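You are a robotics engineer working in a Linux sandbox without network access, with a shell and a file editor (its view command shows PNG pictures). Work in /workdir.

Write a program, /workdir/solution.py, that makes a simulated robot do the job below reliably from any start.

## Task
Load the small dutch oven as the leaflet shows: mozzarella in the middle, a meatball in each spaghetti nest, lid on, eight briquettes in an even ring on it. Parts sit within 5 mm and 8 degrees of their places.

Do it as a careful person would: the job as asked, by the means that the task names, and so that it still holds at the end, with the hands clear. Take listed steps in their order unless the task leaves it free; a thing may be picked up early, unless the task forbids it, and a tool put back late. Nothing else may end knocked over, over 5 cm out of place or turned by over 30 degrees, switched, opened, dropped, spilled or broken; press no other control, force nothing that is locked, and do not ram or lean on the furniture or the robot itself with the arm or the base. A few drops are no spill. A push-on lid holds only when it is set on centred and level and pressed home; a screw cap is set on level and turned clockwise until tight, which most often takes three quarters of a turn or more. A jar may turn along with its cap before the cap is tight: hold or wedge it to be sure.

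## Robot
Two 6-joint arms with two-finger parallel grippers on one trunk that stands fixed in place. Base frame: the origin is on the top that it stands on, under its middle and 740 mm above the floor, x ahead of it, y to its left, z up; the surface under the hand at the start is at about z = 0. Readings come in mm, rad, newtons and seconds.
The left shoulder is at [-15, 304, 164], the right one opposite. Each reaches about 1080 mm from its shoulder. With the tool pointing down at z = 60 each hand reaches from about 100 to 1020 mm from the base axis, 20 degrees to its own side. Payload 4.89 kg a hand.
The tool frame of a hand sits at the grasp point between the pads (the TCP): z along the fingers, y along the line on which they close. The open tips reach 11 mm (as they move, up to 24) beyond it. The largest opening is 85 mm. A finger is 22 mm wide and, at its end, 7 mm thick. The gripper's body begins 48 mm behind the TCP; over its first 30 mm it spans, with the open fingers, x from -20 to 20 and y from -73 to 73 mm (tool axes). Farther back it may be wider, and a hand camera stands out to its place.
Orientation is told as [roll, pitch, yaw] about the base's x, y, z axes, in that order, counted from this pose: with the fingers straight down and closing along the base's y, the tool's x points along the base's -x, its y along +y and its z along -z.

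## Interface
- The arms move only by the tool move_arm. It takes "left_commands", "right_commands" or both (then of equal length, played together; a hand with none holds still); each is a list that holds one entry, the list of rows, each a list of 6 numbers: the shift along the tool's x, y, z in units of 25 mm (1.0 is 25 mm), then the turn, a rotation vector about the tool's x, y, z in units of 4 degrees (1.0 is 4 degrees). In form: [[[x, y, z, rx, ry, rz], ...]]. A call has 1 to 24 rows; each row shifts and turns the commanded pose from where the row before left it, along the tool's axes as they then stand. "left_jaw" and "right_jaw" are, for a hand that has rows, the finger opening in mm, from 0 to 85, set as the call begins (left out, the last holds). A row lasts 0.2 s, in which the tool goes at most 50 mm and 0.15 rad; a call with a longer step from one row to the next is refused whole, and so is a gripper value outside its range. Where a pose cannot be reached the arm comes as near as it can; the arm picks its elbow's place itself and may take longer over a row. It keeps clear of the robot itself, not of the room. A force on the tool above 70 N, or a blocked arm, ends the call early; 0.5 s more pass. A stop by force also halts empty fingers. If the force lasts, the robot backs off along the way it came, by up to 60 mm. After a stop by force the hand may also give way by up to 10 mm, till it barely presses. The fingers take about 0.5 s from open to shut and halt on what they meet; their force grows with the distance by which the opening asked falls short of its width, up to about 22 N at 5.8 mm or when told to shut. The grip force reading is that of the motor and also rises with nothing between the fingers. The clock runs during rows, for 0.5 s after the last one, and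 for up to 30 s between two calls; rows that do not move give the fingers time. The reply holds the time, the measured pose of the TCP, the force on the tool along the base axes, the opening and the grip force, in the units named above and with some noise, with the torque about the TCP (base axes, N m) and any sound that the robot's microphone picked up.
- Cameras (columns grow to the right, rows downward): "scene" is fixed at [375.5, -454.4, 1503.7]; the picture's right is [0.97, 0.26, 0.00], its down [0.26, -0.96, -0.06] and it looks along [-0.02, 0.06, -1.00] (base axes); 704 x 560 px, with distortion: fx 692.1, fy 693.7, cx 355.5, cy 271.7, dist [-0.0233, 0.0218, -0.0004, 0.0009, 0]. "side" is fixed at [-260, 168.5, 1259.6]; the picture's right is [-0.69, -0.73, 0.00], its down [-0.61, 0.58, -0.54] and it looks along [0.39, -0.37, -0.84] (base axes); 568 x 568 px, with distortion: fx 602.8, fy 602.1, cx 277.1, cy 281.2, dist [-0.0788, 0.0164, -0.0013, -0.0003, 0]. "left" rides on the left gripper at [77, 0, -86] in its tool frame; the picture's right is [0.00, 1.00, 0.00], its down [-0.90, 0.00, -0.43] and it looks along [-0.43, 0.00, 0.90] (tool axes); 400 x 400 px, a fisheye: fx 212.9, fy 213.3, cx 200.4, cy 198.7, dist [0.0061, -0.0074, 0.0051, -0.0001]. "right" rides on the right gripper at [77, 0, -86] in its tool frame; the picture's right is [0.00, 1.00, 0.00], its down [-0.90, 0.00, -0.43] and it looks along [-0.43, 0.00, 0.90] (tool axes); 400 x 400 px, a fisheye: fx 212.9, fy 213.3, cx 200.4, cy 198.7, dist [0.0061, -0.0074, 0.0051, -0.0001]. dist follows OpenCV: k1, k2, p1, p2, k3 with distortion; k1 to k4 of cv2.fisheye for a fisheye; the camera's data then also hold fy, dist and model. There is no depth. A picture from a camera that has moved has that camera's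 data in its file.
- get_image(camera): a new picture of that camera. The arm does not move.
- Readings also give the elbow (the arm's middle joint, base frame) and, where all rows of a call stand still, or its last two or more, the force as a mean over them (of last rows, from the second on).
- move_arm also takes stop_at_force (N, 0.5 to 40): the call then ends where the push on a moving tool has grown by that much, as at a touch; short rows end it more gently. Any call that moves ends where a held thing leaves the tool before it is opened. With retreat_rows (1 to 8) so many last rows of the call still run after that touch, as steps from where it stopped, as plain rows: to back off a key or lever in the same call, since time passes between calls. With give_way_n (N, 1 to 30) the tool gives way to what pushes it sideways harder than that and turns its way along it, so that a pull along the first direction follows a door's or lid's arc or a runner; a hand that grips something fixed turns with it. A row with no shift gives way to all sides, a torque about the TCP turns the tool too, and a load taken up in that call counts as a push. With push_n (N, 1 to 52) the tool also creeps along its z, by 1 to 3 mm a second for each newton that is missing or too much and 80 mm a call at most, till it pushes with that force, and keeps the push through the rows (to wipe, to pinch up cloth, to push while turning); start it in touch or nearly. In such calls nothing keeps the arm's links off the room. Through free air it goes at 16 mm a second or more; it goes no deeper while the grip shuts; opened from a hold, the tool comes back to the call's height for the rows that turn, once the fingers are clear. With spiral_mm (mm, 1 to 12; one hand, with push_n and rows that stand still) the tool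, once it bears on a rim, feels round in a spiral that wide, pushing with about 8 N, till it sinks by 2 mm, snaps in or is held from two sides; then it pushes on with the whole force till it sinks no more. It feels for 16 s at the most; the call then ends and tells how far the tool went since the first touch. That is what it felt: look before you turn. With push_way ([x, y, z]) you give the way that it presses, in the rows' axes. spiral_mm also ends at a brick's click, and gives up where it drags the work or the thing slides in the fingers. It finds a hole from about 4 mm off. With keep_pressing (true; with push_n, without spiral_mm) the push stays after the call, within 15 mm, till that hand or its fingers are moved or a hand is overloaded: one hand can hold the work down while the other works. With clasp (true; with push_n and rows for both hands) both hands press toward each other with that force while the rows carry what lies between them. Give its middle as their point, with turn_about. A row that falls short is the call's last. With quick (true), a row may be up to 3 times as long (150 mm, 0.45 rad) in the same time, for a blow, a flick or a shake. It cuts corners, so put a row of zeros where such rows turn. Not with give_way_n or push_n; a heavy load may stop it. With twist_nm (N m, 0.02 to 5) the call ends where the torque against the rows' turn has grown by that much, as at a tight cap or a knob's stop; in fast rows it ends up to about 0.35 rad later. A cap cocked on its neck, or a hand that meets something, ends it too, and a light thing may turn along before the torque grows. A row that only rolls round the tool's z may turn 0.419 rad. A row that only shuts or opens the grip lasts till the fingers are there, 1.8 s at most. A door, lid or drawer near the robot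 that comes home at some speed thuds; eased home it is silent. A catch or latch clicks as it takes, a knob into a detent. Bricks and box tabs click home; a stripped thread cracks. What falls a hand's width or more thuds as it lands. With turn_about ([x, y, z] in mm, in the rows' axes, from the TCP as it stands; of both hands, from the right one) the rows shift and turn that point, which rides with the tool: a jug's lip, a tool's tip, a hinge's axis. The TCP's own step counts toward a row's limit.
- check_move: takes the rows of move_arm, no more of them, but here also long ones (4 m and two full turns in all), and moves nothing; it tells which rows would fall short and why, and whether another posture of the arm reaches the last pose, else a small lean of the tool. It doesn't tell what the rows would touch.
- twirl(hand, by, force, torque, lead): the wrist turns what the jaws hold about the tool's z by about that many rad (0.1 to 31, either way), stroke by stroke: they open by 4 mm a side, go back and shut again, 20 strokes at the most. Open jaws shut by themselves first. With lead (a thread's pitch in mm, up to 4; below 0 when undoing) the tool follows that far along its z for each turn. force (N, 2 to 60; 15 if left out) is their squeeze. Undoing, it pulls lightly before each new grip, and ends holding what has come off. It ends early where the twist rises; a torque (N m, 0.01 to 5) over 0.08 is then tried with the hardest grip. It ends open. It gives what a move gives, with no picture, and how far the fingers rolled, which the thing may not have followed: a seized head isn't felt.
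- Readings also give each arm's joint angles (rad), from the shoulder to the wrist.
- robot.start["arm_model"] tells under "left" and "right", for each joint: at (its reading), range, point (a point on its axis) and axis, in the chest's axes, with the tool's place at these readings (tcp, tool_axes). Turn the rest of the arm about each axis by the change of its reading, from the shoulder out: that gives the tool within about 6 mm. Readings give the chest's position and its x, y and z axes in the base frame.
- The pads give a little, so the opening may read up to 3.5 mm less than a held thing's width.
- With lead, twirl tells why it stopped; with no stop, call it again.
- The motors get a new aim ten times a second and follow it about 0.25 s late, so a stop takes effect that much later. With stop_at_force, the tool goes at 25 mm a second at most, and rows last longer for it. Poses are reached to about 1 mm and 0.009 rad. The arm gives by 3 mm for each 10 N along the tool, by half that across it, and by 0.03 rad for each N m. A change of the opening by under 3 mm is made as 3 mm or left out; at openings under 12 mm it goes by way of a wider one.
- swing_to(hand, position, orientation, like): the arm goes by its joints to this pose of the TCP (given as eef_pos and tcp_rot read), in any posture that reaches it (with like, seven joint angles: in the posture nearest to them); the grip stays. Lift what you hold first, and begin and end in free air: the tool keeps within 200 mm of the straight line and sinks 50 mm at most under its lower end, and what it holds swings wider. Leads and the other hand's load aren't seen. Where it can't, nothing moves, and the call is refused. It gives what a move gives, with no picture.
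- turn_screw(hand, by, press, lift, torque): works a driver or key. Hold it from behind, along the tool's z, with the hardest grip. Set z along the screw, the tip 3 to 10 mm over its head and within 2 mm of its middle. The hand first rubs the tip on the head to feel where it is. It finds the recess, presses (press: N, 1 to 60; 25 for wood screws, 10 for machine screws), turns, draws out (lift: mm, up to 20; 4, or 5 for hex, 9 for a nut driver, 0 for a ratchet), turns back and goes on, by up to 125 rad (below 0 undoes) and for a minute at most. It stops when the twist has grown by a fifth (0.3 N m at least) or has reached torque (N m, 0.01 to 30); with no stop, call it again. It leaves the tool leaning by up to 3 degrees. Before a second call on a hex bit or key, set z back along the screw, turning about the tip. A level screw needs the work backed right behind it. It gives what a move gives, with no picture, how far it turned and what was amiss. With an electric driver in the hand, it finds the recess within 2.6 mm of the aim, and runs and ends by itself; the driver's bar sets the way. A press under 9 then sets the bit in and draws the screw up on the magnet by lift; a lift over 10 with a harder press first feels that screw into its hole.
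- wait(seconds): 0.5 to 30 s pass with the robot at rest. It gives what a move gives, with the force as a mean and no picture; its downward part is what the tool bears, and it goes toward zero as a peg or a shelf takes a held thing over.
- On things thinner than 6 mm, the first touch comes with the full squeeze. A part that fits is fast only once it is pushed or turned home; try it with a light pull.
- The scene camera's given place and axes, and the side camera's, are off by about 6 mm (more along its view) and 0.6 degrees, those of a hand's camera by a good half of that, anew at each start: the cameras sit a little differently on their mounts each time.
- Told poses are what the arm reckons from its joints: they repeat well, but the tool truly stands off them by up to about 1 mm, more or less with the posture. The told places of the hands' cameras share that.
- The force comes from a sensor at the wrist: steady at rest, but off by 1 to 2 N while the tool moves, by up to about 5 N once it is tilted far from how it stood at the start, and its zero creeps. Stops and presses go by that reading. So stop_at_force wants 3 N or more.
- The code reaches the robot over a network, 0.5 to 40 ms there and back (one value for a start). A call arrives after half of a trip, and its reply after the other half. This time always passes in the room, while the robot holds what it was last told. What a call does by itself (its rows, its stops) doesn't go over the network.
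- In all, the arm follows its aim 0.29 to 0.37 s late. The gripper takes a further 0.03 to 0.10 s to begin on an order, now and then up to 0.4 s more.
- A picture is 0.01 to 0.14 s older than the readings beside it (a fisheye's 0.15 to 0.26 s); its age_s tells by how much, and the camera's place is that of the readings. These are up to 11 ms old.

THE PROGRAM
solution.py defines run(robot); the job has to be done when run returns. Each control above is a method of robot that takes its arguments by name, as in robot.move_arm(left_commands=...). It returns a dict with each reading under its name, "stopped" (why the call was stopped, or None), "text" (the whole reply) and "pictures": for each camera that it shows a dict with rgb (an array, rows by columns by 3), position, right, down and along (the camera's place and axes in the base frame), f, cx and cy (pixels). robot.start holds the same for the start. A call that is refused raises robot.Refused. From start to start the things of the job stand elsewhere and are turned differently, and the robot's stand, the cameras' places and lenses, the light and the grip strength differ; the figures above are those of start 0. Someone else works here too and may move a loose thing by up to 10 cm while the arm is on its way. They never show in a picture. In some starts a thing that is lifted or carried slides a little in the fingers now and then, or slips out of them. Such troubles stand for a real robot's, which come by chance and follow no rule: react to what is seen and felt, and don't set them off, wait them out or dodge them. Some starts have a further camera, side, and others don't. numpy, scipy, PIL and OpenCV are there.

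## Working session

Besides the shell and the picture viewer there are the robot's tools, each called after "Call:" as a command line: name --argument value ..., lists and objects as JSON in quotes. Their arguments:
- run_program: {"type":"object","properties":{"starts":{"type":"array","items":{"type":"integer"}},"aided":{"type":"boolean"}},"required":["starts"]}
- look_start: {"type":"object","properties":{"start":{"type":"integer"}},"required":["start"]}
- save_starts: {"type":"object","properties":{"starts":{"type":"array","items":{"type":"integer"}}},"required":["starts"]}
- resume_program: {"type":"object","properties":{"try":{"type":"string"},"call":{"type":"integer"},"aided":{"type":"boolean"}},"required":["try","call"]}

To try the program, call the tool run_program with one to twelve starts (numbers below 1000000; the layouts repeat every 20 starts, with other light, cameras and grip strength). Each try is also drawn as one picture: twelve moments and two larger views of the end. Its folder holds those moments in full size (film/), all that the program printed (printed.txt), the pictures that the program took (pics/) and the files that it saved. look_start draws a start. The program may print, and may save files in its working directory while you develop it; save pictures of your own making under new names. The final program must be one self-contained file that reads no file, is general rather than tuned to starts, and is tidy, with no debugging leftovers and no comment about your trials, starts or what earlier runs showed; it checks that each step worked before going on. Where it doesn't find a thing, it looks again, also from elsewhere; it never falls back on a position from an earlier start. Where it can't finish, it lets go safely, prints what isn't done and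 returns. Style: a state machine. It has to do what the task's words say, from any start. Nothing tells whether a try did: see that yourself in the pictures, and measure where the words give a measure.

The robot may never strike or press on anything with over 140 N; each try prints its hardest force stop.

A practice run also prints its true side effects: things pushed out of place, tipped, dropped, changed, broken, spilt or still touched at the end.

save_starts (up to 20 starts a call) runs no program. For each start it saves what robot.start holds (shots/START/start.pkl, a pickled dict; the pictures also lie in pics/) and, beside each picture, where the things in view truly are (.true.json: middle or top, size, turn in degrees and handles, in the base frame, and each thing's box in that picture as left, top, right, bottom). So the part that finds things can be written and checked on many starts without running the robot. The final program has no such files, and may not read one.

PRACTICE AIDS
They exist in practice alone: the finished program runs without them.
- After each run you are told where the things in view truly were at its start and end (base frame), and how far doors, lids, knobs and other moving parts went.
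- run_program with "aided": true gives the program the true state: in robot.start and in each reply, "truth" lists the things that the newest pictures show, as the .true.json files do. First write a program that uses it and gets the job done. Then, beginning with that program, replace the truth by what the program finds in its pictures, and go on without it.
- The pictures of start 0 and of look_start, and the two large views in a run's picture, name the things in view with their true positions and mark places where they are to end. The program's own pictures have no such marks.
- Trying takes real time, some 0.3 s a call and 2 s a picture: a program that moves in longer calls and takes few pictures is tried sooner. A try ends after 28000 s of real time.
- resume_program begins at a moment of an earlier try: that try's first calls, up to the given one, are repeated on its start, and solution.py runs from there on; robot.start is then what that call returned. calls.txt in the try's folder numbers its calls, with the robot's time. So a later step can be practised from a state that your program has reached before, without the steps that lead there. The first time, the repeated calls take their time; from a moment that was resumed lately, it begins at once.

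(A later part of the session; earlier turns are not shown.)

View /tmp/n.png

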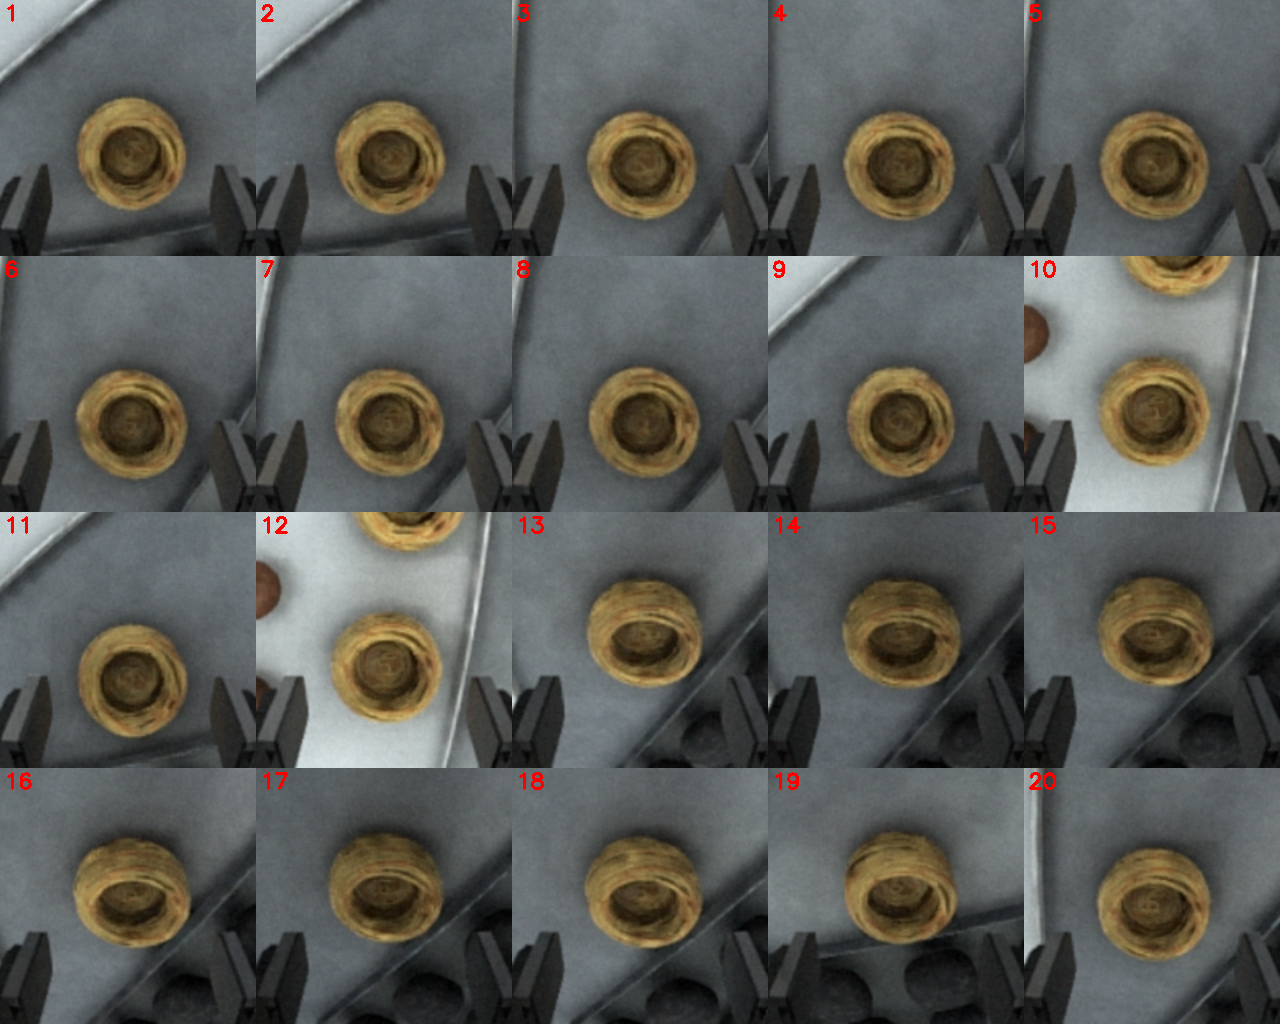

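```bash
cd /workdir/dev; ls; wc -l p_*.py; cat p_head.py p_kit.py
```

```text
M13.npy
b1.py
b2.py
b3.py
build.sh
cache
ed.py
explore_head.py
fake.py
g1.py
g2.py
g3.py
g4.py
g5.py
geo.py
leaf.py
leafx.npy
leans.sh
lib.py
m005.npy
m1.py
m2.py
m3.py
m4.py
m5.py
m6.py
mounts.pkl
o1.txt
o2.txt
p_arm.py
p_dbg.py
p_find.py
p_head.py
p_job.py
p_kit.py
p_move.py
p_room.py
p_view.py
replay.py
rooms.pkl
score.py
sol_025.py
t1.py
t10.py
t11.py
t12.py
t13.py
t14.py
t15.py
t16.py
t17.py
t18.py
t19.py
t2.py
t20.py
t21.py
t22.py
t23.py
t3.py
t30.py
t31.py
t32.py
t33.py
t34.py
t35.py
t36.py
t37.py
t38.py
t39.py
t4.py
t40.py
t41.py
t42.py
t43.py
t44.py
t45.py
t46.py
t47.py
t48.py
t49.py
t5.py
t50.py
t51.py
t52.py
t53.py
t54.py
t6.py
t60.py
t61.py
t62.py
t63.py
t64.py
t7.py
t70.py
t71.py
t72.py
t73.py
t8.py
t9.py
tail.py
tr.sh
x1.py
x2.py
x3.py
x4.py
xb.sh
xhead.py
   93 p_arm.py
   40 p_dbg.py
  339 p_find.py
   69 p_head.py
  514 p_job.py
   93 p_kit.py
  297 p_move.py
  110 p_room.py
  133 p_view.py
 1688 total
"""Loads the small dutch oven: mozzarella, nests, meatballs, lid and a ring of briquettes.

Lengths are in mm and angles in rad, in the robot's base frame. A pose is
[x, y, z, yaw, lean]: the jaws always close level, and the wrist leans towards the yaw.
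"""
import math
from collections import Counter
from dataclasses import dataclass, field, replace
from enum import Enum, auto
from functools import cached_property
from itertools import islice

import cv2
import numpy as np
from scipy import ndimage
from scipy.optimize import least_squares
from scipy.spatial.transform import Rotation

DEG = math.pi / 180
UP = np.array([0.0, 0.0, 1.0])
TOOL_DOWN = np.diag([-1.0, 1.0, -1.0])
CAMERA_IN_TOOL = np.array([77.0, 0.0, -86.0])

# Sizes of the kit. The lid's heights count from its underside.
RIM_RADIUS, RIM_Z, SAUCE_RADIUS, SAUCE_Z, EAR_REACH, EAR_Z = 103.8, 104.1, 87.8, 33.4, 128.0, 95.0
LID_RADIUS, LID_FACE, LID_EDGE, LID_TOP, LID_SEAT = 107.0, 11.2, 22.5, 51.0, 99.0
BAR_LENGTH, BAR_WIDTH = 50.0, 13.0
PAGE_WIDTH, PAGE_HEIGHT, PAGE_LEAN = 420.0, 297.0, 30 * DEG
TRAY_Z, NEST_FLOOR = 4.0, 11.5

# The leaflet's plan.
NEST_RING, BRIQUETTE_RING = 52.3, 71.3


def wrap(angle, period=2 * math.pi):
    return (angle + period / 2) % period - period / 2


def heading(angle):
    """Level unit vector(s) at an angle about the base's z."""
    return np.stack([np.cos(angle), np.sin(angle), np.zeros_like(angle, float)], -1)


def length(vectors):
    return np.sqrt(np.sum(np.square(vectors), -1))


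def apart(points, others):
    """Distance in plan."""
    return length(np.asarray(points)[..., :2] - np.asarray(others)[..., :2])


def at_height(point, z):
    return np.array([point[0], point[1], z], float)


def tool_axes(poses):
    """The tool's x, y and z as the columns of a matrix."""
    ahead, lean = heading(poses[..., 3]), poses[..., 4, None]
    return np.stack([UP * np.sin(lean) - ahead * np.cos(lean),
                     heading(poses[..., 3] + math.pi / 2),
                     -UP * np.cos(lean) - ahead * np.sin(lean)], -1)


def tip_reach(opening):
    """How far the finger tips reach beyond the TCP."""
    return 24.3 - 57.15 * (1 - math.sqrt(1 - ((opening / 2 - 5.7) / 57.15) ** 2))


# ---------------------------------------------------------------- the kit

@dataclass(frozen=True)
class Grip:
    """One way to take a thing, with the openings to come with, to ask for and to let go with."""
    turns: tuple  # yaws of the hand against the thing's
    width: float
    opened: float
    shut: float
    released: float
    feel: float = 0.0    # on a thing that dents or breaks, the jaws feel on from `shut` in steps of this
    higher: float = 0.0  # it holds the thing this much above the usual point


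@dataclass(frozen=True)
class Kind:
    name: str
    radius: float
    height: float
    grip_z: float         # the pads hold it this far above its underside ...
    bite: float           # ... and the tips reach this far past that point
    grips: tuple
    profile: tuple = ()   # (radius, z) of the edges that can make its outline
    colour: tuple = None  # red less green and green less blue, where it has a colour
    period: float = 0.0   # it looks the same after this turn; 0 if it is round
    lean: float = 25 * DEG  # a lean of the wrist beyond this is unwelcome


def rounded(radius, height, power):
    """The profile of a body that bulges like a ball (power 2) or a pillow."""
    return tuple((radius * (1 - abs(share) ** power) ** (1 / power), height * (1 + share) / 2)
                 for share in np.linspace(-0.9, 0.9, 19))


def grips(turns, width, shut, feel=0.0, higher=0.0):
    """The grips for a small part: one with room to spare, one for tight places and,
    if the part can be held higher up, one that clears a rim."""
    tight = Grip(turns, width, width + 5, shut, width + 4, feel)
    return (replace(tight, opened=width + 10, released=width + 4.5), tight) + (replace(tight, higher=higher),) * (higher > 0)


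ANY_TURN = tuple(np.arange(0, 360, 15) * DEG)
SQUARE_TURNS = tuple(np.arange(0, 360, 90) * DEG)
MOZZARELLA = Kind("mozzarella", 18, 22, 16, 6, grips(ANY_TURN, 36, 35, feel=0.2), ((16.6, 2), (17.5, 5), (17.5, 19)))
NEST = Kind("nest", 27, 26, 18, 7, grips(ANY_TURN, 53, 53.4, feel=0.4), ((25.4, 2.5), (26.5, 13), (24.8, 23.5)),
            (0.077, 0.129))
# The fingers don't fit into a nest, so a meatball is held with their very tips and nearly upright.
MEATBALL = Kind("meatball", 14.5, 27, 13.5, 0.5, grips(ANY_TURN, 29, 25), rounded(14.5, 24, 2), (0.13, 0.066), lean=10 * DEG)
BRIQUETTE = Kind("briquette", 22, 26, 13, 4, grips(SQUARE_TURNS, 40.5, 35, higher=3.5), rounded(21.2, 24, 2.6),
                 period=math.pi / 2)
LID = Kind("lid", LID_RADIUS, LID_TOP, 45, 16, (Grip(SQUARE_TURNS[::2], BAR_WIDTH, 34, 0, 30),
                                                Grip(SQUARE_TURNS[1::2], BAR_LENGTH, 68, 0, 64)), period=math.pi)
FOOD = (MOZZARELLA, NEST, MEATBALL)


@dataclass(eq=False)
class Spot:
    """Where a thing stands or is to stand: the middle of its underside, and its turn."""
    place: np.ndarray
    yaw: float = 0.0
    kind: Kind = None
    brim: float = 0.0  # the finger tips have to stay above this
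    axis: np.ndarray = field(default_factory=UP.copy)
    match: float = 1.0  # the share of its outline that showed in the picture

    @property
    def tilt(self):
        return math.acos(np.clip(self.axis[2], -1, 1))

    @property
    def overturned(self):
        return self.axis[2] < 0

    @property
    def middle(self):
        return self.place + UP * self.kind.height / 2


def grip_poses(spot, grip, turns, leans):
    """Poses that hold a thing on a spot, for all pairs of turn and lean."""
    poses = np.zeros((len(turns), len(leans), 5))
    poses[..., 3], poses[..., 4] = spot.yaw + np.array(turns)[:, None], leans
    poses[..., :3] = (spot.place + UP * (spot.kind.grip_z + grip.higher)
                      - tool_axes(poses)[..., 2] * (tip_reach(grip.width) - spot.kind.bite))
    lowest = poses[..., 2] - tip_reach(grip.width) * np.cos(leans) - 11 * abs(np.sin(leans))
    poses[..., 2] += np.maximum(spot.brim - lowest, 0)
    return poses


def raised(poses, height):
    return poses + np.array([0, 0, height, 0, 0])
```

```bash
cd /workdir/dev; cat p_move.py
```

```text
# ---------------------------------------------------------------- moving an arm

class Snag(Exception):
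    """A step didn't go as it should."""


LEANS = np.array([0, 7, -7, 14, -14, 21, -21, 28, -28, 35, 42, 49]) * DEG
WAY_UP = (0, 15, 35, 60, 85, 115)
HOVER = 35.0             # a hand stops this far above a place, to look and then to feel its way down
SIGHT_ANGLE = 13 * DEG   # between the tool's z and the line of sight to what is looked at
STROKE = 4.5             # of the jaws on a delicate thing: short, but more than the least they can make
FAINT_GRIP = 0.25        # newtons: the pads touch something
LIGHT_GRIP = 1.1         # newtons: enough to lift a delicate thing


class Arm:
    """One arm: weighs poses, finds ways between them, moves and takes pictures."""

    def __init__(self, robot, side, room):
        self.robot, self.side, self.room = robot, side, room
        start = robot.start
        shoulder = np.array(start["arm_model"][side]["point"][0]) @ np.array(start["chest axes"])
        self.chain = Chain(shoulder + start["chest position"])
        self.other = None    # the other arm
        self.mount = None    # the camera's correction, once it is measured
        self.load = None     # the kind of thing that is in the hand
        self.looks = []      # what it has looked at since its last grip, and at which yaw
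        self.misses = []     # the poses in which a grip has failed
        self.shift = np.zeros(3)           # from the told TCP to where the camera would see it
        self.doubt = np.diag([1.0, 1, 0])  # the covariance of that shift
        self.dice = np.random.default_rng(0)
        self.read(start)
        self.rest = self.pose

    def read(self, reply):
        self.axes = Rotation.from_euler("xyz", reply[self.side + "_tcp_rot"]).as_matrix() @ TOOL_DOWN
        self.pose = np.r_[reply[self.side + "_eef_pos"] + self.shift, math.atan2(-self.axes[0, 1], self.axes[1, 1]),
                          math.atan2(self.axes[2, 0], -self.axes[2, 2])]
        self.opening = float(np.clip(reply[self.side + "_gripper_width"], 0, 85))
        self.squeeze = reply[self.side + "_grasp_force"]
        self.force = np.array(reply[self.side + "_contact_force"])

    # ------------------------------------------------------------ planning

    def gaps(self, poses, opening, load, other_pose):
        """For each pose the arm's ease, its links' gap to the room, and the balls of the hand and of its load."""
        tool = hand_balls(opening)
        links, hand, ease = self.chain.posture(poses, tool, load_balls(load))
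        hand, carried = hand[:, :len(tool)], hand[:, len(tool):]
        other = np.concatenate(self.other.chain.posture(other_pose[None], hand_balls(85)[:10], load_balls(None))[:2], 1)
        between = gap_between(np.concatenate([links, hand[:, :10], carried], 1), other) - 20
        return np.minimum(ease, between), self.room.gap(links[:, 3:]) - 6, hand, carried

    def swivel_range(self):
        """The swivels that the shoulder's drum, which sticks out sideways, can get to past the oven."""
        swivels = np.arange(-160, 161) * DEG
        drum = self.chain.shoulder + DRUM_OFFSET * heading(swivels + self.chain.sign * math.pi / 2)
        free = self.room.gap(np.c_[drum, np.full(len(drum), DRUM_RADIUS)][:, None]) > 6
        stretches, _ = ndimage.label(free)
        own = stretches == stretches[np.argmin(abs(swivels - self.chain.to_polar(self.pose)[0]) + 9 * ~free)]
        return swivels[own].min(), swivels[own].max()

    def cost(self, poses, opening, heights=(0,), taken=None, load=None):
        """How awkward each pose is, and the way up from it; infinite if it can't be had."""
        flat = poses.reshape(-1, 5)
        swivel, (least, most) = self.chain.to_polar(flat)[:, 0], self.swivel_range()
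        cost = np.where((swivel < least) | (swivel > most), np.inf, 0.0)
        for height in heights:
            open_ = np.isfinite(cost)
            if open_.any():
                ease, links, hand, _ = self.gaps(raised(flat[open_], height), opening, load, self.other.rest)
                gap = self.room.free(hand, taken)
                tight = np.exp(-np.maximum([ease / 20, links / 12, gap / 3], -1)).T @ [2, 3, 3]
                worse = np.where(np.min([ease, links, gap + 2], 0) < 0, np.inf, tight + self.room.overhang(hand) / 120)
                cost[open_] = np.maximum(cost[open_], worse)
        return cost.reshape(poses.shape[:-1])

    def travel(self, poses):
        """A small cost for the turn of the wrist that it takes to get to each pose."""
        return abs(self.chain.to_polar(poses)[..., 3] - self.chain.to_polar(self.pose)[3]) / 8

    def steps(self, begin, end, stride):
        """Poses, a row apart, on the way between two that is straight in polar terms."""
        begin, end = self.chain.to_polar(begin), self.chain.to_polar(end)
        change = np.diff(self.chain.from_polar(np.linspace(begin, end, 21)), axis=0) * 20
        rows = max(length(change[:, :3]).max() / stride, length(change[:, 3:]).max() / 0.125,
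                   abs(end[0] - begin[0]) / 0.09)
        pace = np.r_[0.5, np.ones(max(math.ceil(rows) - 1, 0)), 0.5]
        return self.chain.from_polar(begin + (end - begin) * (np.cumsum(pace) / pace.sum())[:, None])

    def detours(self, goal, count):
        """The corners of ways to a pose, shortest first: up, across and down at several levels,
        then a number of ways across through poses that are drawn at random."""
        levels = sorted({max(level, min(self.pose[2], goal[2])) for level in (0, 90, 130, 170, 210, 260, 330, 420)})
        ends = np.array([[raised(pose, max(level - pose[2], 0)) for pose in (self.pose, goal)] for level in levels])
        yield from ([self.pose, *pair, goal] for pair in ends)
        least, most = self.swivel_range()
        ends = self.chain.to_polar(ends[self.dice.integers(len(ends), size=count)])
        drawn = self.dice.uniform([least, 250, 200, -2.8, -0.3], [most, 700, 620, 2.8, 0.8], (count, 2, 5))
        vias = np.choose(self.dice.integers(3, size=drawn.shape), [ends[:, :1], ends[:, 1:], drawn])
        ways = np.concatenate([ends[:, :1], vias, ends[:, 1:]], 1)
        lengths = length(np.diff(ways, axis=1) * [500, 1, 1, 150, 150]).sum(1) + ways[:, 0, 2] + ways[:, -1, 2]
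        yield from ([self.pose, *self.chain.from_polar(way), goal] for way in ways[np.argsort(lengths)])

    def routes(self, goal, taken, count):
        """The rows' poses of the ways to a pose that clear the room. They keep a wider margin
        away from their ends, and may lead out of a tight place but not further into it."""
        for corners in self.detours(goal, count):
            path = np.concatenate([self.pose[None]] + [self.steps(begin, end, 30 if self.load else 42) for begin, end
                                                       in zip(corners, corners[1:]) if length(end - begin) > 1e-6])
            aside = np.min([apart(path, end) + 150 * length(wrap(path[:, 3:] - end[3:])) for end in (self.pose, goal)], 0)
            ease, links, *balls = self.gaps(path, self.opening, self.load, self.other.pose)
            slack = np.array([ease, links, self.room.free(np.concatenate(balls, 1), taken) - np.minimum(aside - 3, 15)])
            if np.all(slack >= np.minimum(np.maximum.accumulate(slack, 1), 0) - 1):
                yield path

    # ------------------------------------------------------------ moving

    def rows(self, poses):
        """Rows for move_arm that lead through poses from the measured one."""
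        places, axes = np.vstack([self.pose[:3], poses[:, :3]]), np.concatenate([self.axes[None], tool_axes(poses)])
        shifts = np.einsum("nij,ni->nj", axes[:-1], np.diff(places, axis=0))
        turns = Rotation.from_matrix(np.einsum("nij,nik->njk", axes[:-1], axes[1:])).as_rotvec()
        return np.c_[shifts / 25, turns / (4 * DEG)].tolist()

    def send(self, rows, **options):
        """Plays rows. True if they ended at a touch that was asked for."""
        for first in range(0, len(rows), 24):
            reply = self.robot.move_arm(**{self.side + "_commands": [rows[first:first + 24]]}, **options)
            self.read(reply)
            stopped = reply["stopped"] or ""
            if "left the tool" in stopped:
                self.load = None
            if "as was asked" in stopped:
                return True
            if stopped or "out of reach" in reply["text"]:
                raise Snag(stopped or "the arm fell short of a pose")
        return False

    def reachable(self, path):
        sparse = path[np.unique(np.linspace(0, len(path) - 1, 24).round().astype(int))]
        try:
            return "short" not in self.robot.check_move(**{self.side + "_commands": [self.rows(sparse)]})["text"]
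        except self.robot.Refused:
            return True

    def go(self, poses, costs, hover=0.0, taken=None):
        """Goes to, or hovers over, the best of the poses to which there is a way; gives its index."""
        poses, costs = poses.reshape(-1, 5), (costs + self.travel(poses)).ravel()
        best = np.argsort(costs)[:min(8, np.isfinite(costs).sum())]
        for index, count in [(index, 0) for index in best] + [(index, 400) for index in best[:3]]:
            for path in islice(self.routes(raised(poses[index], hover), taken, count), 12 if count else 2):
                if self.reachable(np.vstack([path, poses[index]])):
                    self.send(self.rows(np.vstack([path[1:], path[-1], path[-1]])))
                    return index
        raise Snag("there is no free way for the " + self.side + " arm")

    def slide(self, pose, stride, touch=None):
        """Goes straight to a near pose. True if it ended early at a touch of that many newtons."""
        change = np.r_[pose[:3] - self.pose[:3], wrap(pose[3:] - self.pose[3:])]
        count = max(math.ceil(length(change[:3]) / stride), math.ceil(length(change[3:]) / 0.03), 1)
        poses = self.pose + change * np.minimum(np.arange(1, count + 2) / count, 1)[:, None]
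        return self.send(self.rows(poses), **({"stop_at_force": touch} if touch else {}))

    def rise(self, height):
        self.slide(raised(self.pose, height), 10)

    def clear_off(self):
        """Rises clear of small parts, and of the oven's rim if that is near."""
        near = apart(self.pose, self.room.oven.place) < RIM_RADIUS + 70
        height = max(min(HOVER + 10, 250 - self.pose[2]), (RIM_Z + 55) * near - self.pose[2])
        if height > 0:
            self.rise(height)

    def jaws(self, opening):
        self.read(self.robot.move_arm(**{self.side + "_commands": [[[0.0] * 6] * 4], self.side + "_jaw": float(opening)}))

    def mean_squeeze(self):
        forces = []
        for _ in range(3):
            self.read(self.robot.wait(seconds=0.5))
            forces.append(self.squeeze)
        return np.mean(forces)

    def holds(self, grip):
        """Whether the jaws bear on a thing of the right width."""
        return abs(self.opening - grip.width) < 6 and (self.squeeze > 3 or self.mean_squeeze() > FAINT_GRIP)

    def shut_on(self, grip):
        """Shuts the jaws; true if they hold the thing. On a delicate one they shut in short
        strokes, each a little further than the last, till the pads just bear."""
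        if not grip.feel:
            self.jaws(grip.shut)
            return self.holds(grip)
        asked = grip.shut
        while asked > grip.width - 6:
            if abs(self.opening - asked - STROKE) > 3:
                self.jaws(asked + STROKE)
            self.jaws(asked)
            force = self.mean_squeeze()
            if force > LIGHT_GRIP:
                return True
            asked -= grip.feel / 4 if force > FAINT_GRIP else grip.feel
        return False

    def park(self):
        if length(self.pose[:3] - self.rest[:3]) > 15:
            self.choose_rest()
            self.go(self.rest, np.zeros(()))

    def choose_rest(self):
        """A high pose, swung as far to the arm's own side as the oven lets it."""
        least, most = self.swivel_range()
        swivel = np.clip(-60 * DEG * self.chain.sign, least + 8 * DEG, most - 8 * DEG)
        self.rest = self.chain.from_polar(np.array([swivel, 340, 510, 0, 0]))

    # ------------------------------------------------------------ looking

    def view(self):
        picture = self.robot.get_image(camera=self.side)["pictures"][self.side]
        return View(picture, self.opening, np.zeros(6) if self.mount is None else self.mount)

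    def align(self, miss, yaw):
        """Refines the shift with how far a thing shows from where it was let go at a yaw. Only
        the part along the line on which the jaws close counts, since they centre it there."""
        across = heading(yaw + math.pi / 2)
        gain = self.doubt @ across / (across @ self.doubt @ across + 0.4)
        step = gain * np.clip(miss @ across, -2.5, 2.5)
        self.shift, self.pose = self.shift + step, self.pose + np.r_[step, 0, 0]
        self.doubt = self.doubt - np.outer(gain, across @ self.doubt)

    def lookouts(self, point, distance):
        """Poses that show a point from about a distance, with their costs. Nearly above it is best,
        and a side from which it has just been seen is avoided."""
        yaws, slants, farther = np.meshgrid(ANY_TURN, np.array([0, -13, 12, -26, 24, 36, 48]) * DEG, [1, 1.2, 1.5])
        poses = np.zeros((*yaws.shape, 5))
        poses[..., 3], poses[..., 4] = yaws, SIGHT_ANGLE + slants
        sight = distance * farther[..., None] * [-math.sin(SIGHT_ANGLE), 0, math.cos(SIGHT_ANGLE)]
        poses[..., :3] = point - np.einsum("...ij,...j->...i", tool_axes(poses), CAMERA_IN_TOOL + sight)
        costs = self.cost(poses, self.opening, load=self.load) + (slants / (14 * DEG)) ** 2 + 6 * (farther - 1)
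        for seen, yaw in self.looks:
            costs += (apart(seen, point) < 30) * 3 * np.exp(-(wrap(yaws - yaw) / (60 * DEG)) ** 2)
        return poses, costs

    def look_at(self, point, distance):
        self.go(*self.lookouts(point, distance))
        self.looks.append((point, self.pose[3]))
        return self.view()

    def best_grip(self, thing, goal):
        """The best grip for a thing: the cost of its poses, with the best way to put it on the goal."""
        options = []
        for rank, grip in enumerate(thing.kind.grips):
            takes, puts = (grip_poses(spot, grip, grip.turns, LEANS) for spot in (thing, goal))
            cost = self.cost(takes, grip.opened, WAY_UP, thing, thing.kind) + (LEANS / thing.kind.lean) ** 2 + rank
            cost += sum(2 * (apart(takes, miss) < 20) * np.cos(takes[..., 3] - miss[3]) ** 2 for miss in self.misses)
            useful = np.isfinite(cost).any(0)
            cost[:, useful] += self.cost(puts[:, useful], grip.released, WAY_UP, thing, thing.kind).min(0)
            options.append((cost, takes, grip))
        return min(options, key=lambda option: option[0].min())

    def sweeps(self, nest, grip):
        """Pairs of poses, a quarter turn apart, that hold a nest by its middle, with their costs."""
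        poses = np.zeros((len(ANY_TURN), 3, 7, 5))
        poses[..., 3] = np.array(ANY_TURN)[:, None, None]
        poses[..., 4] = (np.array([[45], [55], [65]]) - np.linspace(0, 90, 7)) * DEG
        poses[..., :3] = nest.middle + 1.5 * UP - tool_axes(poses)[..., 2] * (tip_reach(grip.width) - 3)
        ends = poses[:, :, ::6]
        return ends.reshape(-1, 2, 5), np.maximum(self.cost(ends, grip.opened, WAY_UP, nest).max(2),
                                                  self.cost(poses, grip.released, (10, 30), nest).max(2)).ravel()

    def best_drag(self, lid, goal):
        """The best way to pull the lid towards the leaflet by its rim: a cost that includes
        the grip afterwards, the pose of the shut fingers inside the rim, and the shift."""
        options, home = [(np.inf, None, None)], lid.place
        others = replace(self.room, things=[thing for thing in self.room.things if thing is not lid])
        rim = np.c_[AROUND[::3] * (LID_RADIUS - 8), np.full(len(AROUND[::3]), 8)]
        for way in ANY_TURN:
            poses = np.zeros((5, 4, 5))
            poses[..., 3], poses[..., 4] = way + np.arange(-60, 61, 30)[:, None] * DEG, np.array([0, 14, 25, 35]) * DEG
            poses[..., :3] = home + heading(way) * (LID_RINGS[0].radius - 21) - tool_axes(poses)[..., 2] * tip_reach(0)
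            poses[..., 2] += LID_FACE + 3 + 11 * np.sin(poses[..., 4])
            cost = self.cost(poses, 0, WAY_UP) + (poses[..., 4] / (35 * DEG)) ** 2
            for shift in heading(way) * np.arange(35, 180, 35)[:, None]:
                lid.place = home + shift
                lifted = rim + np.c_[lid.place + UP * np.array([[24], [60], [95]]), np.zeros(3)][:, None]
                if (np.isinf(cost).all() or others.gap(lifted).min() < 10
                        or apart(lid.place, self.chain.shoulder) < LID_RADIUS + 90
                        or apart(lid.place, others.leaflet.place) > apart(home, others.leaflet.place)):
                    break
                cost = np.maximum(cost, self.cost(poses + np.r_[shift, 0, 0], 0, WAY_UP))
                options.append((cost.min() / 3 + length(shift) / 150 + self.best_grip(lid, goal)[0].min(),
                                poses[np.unravel_index(cost.argmin(), cost.shape)], shift))
            lid.place = home
        return min(options, key=lambda option: option[0])
```

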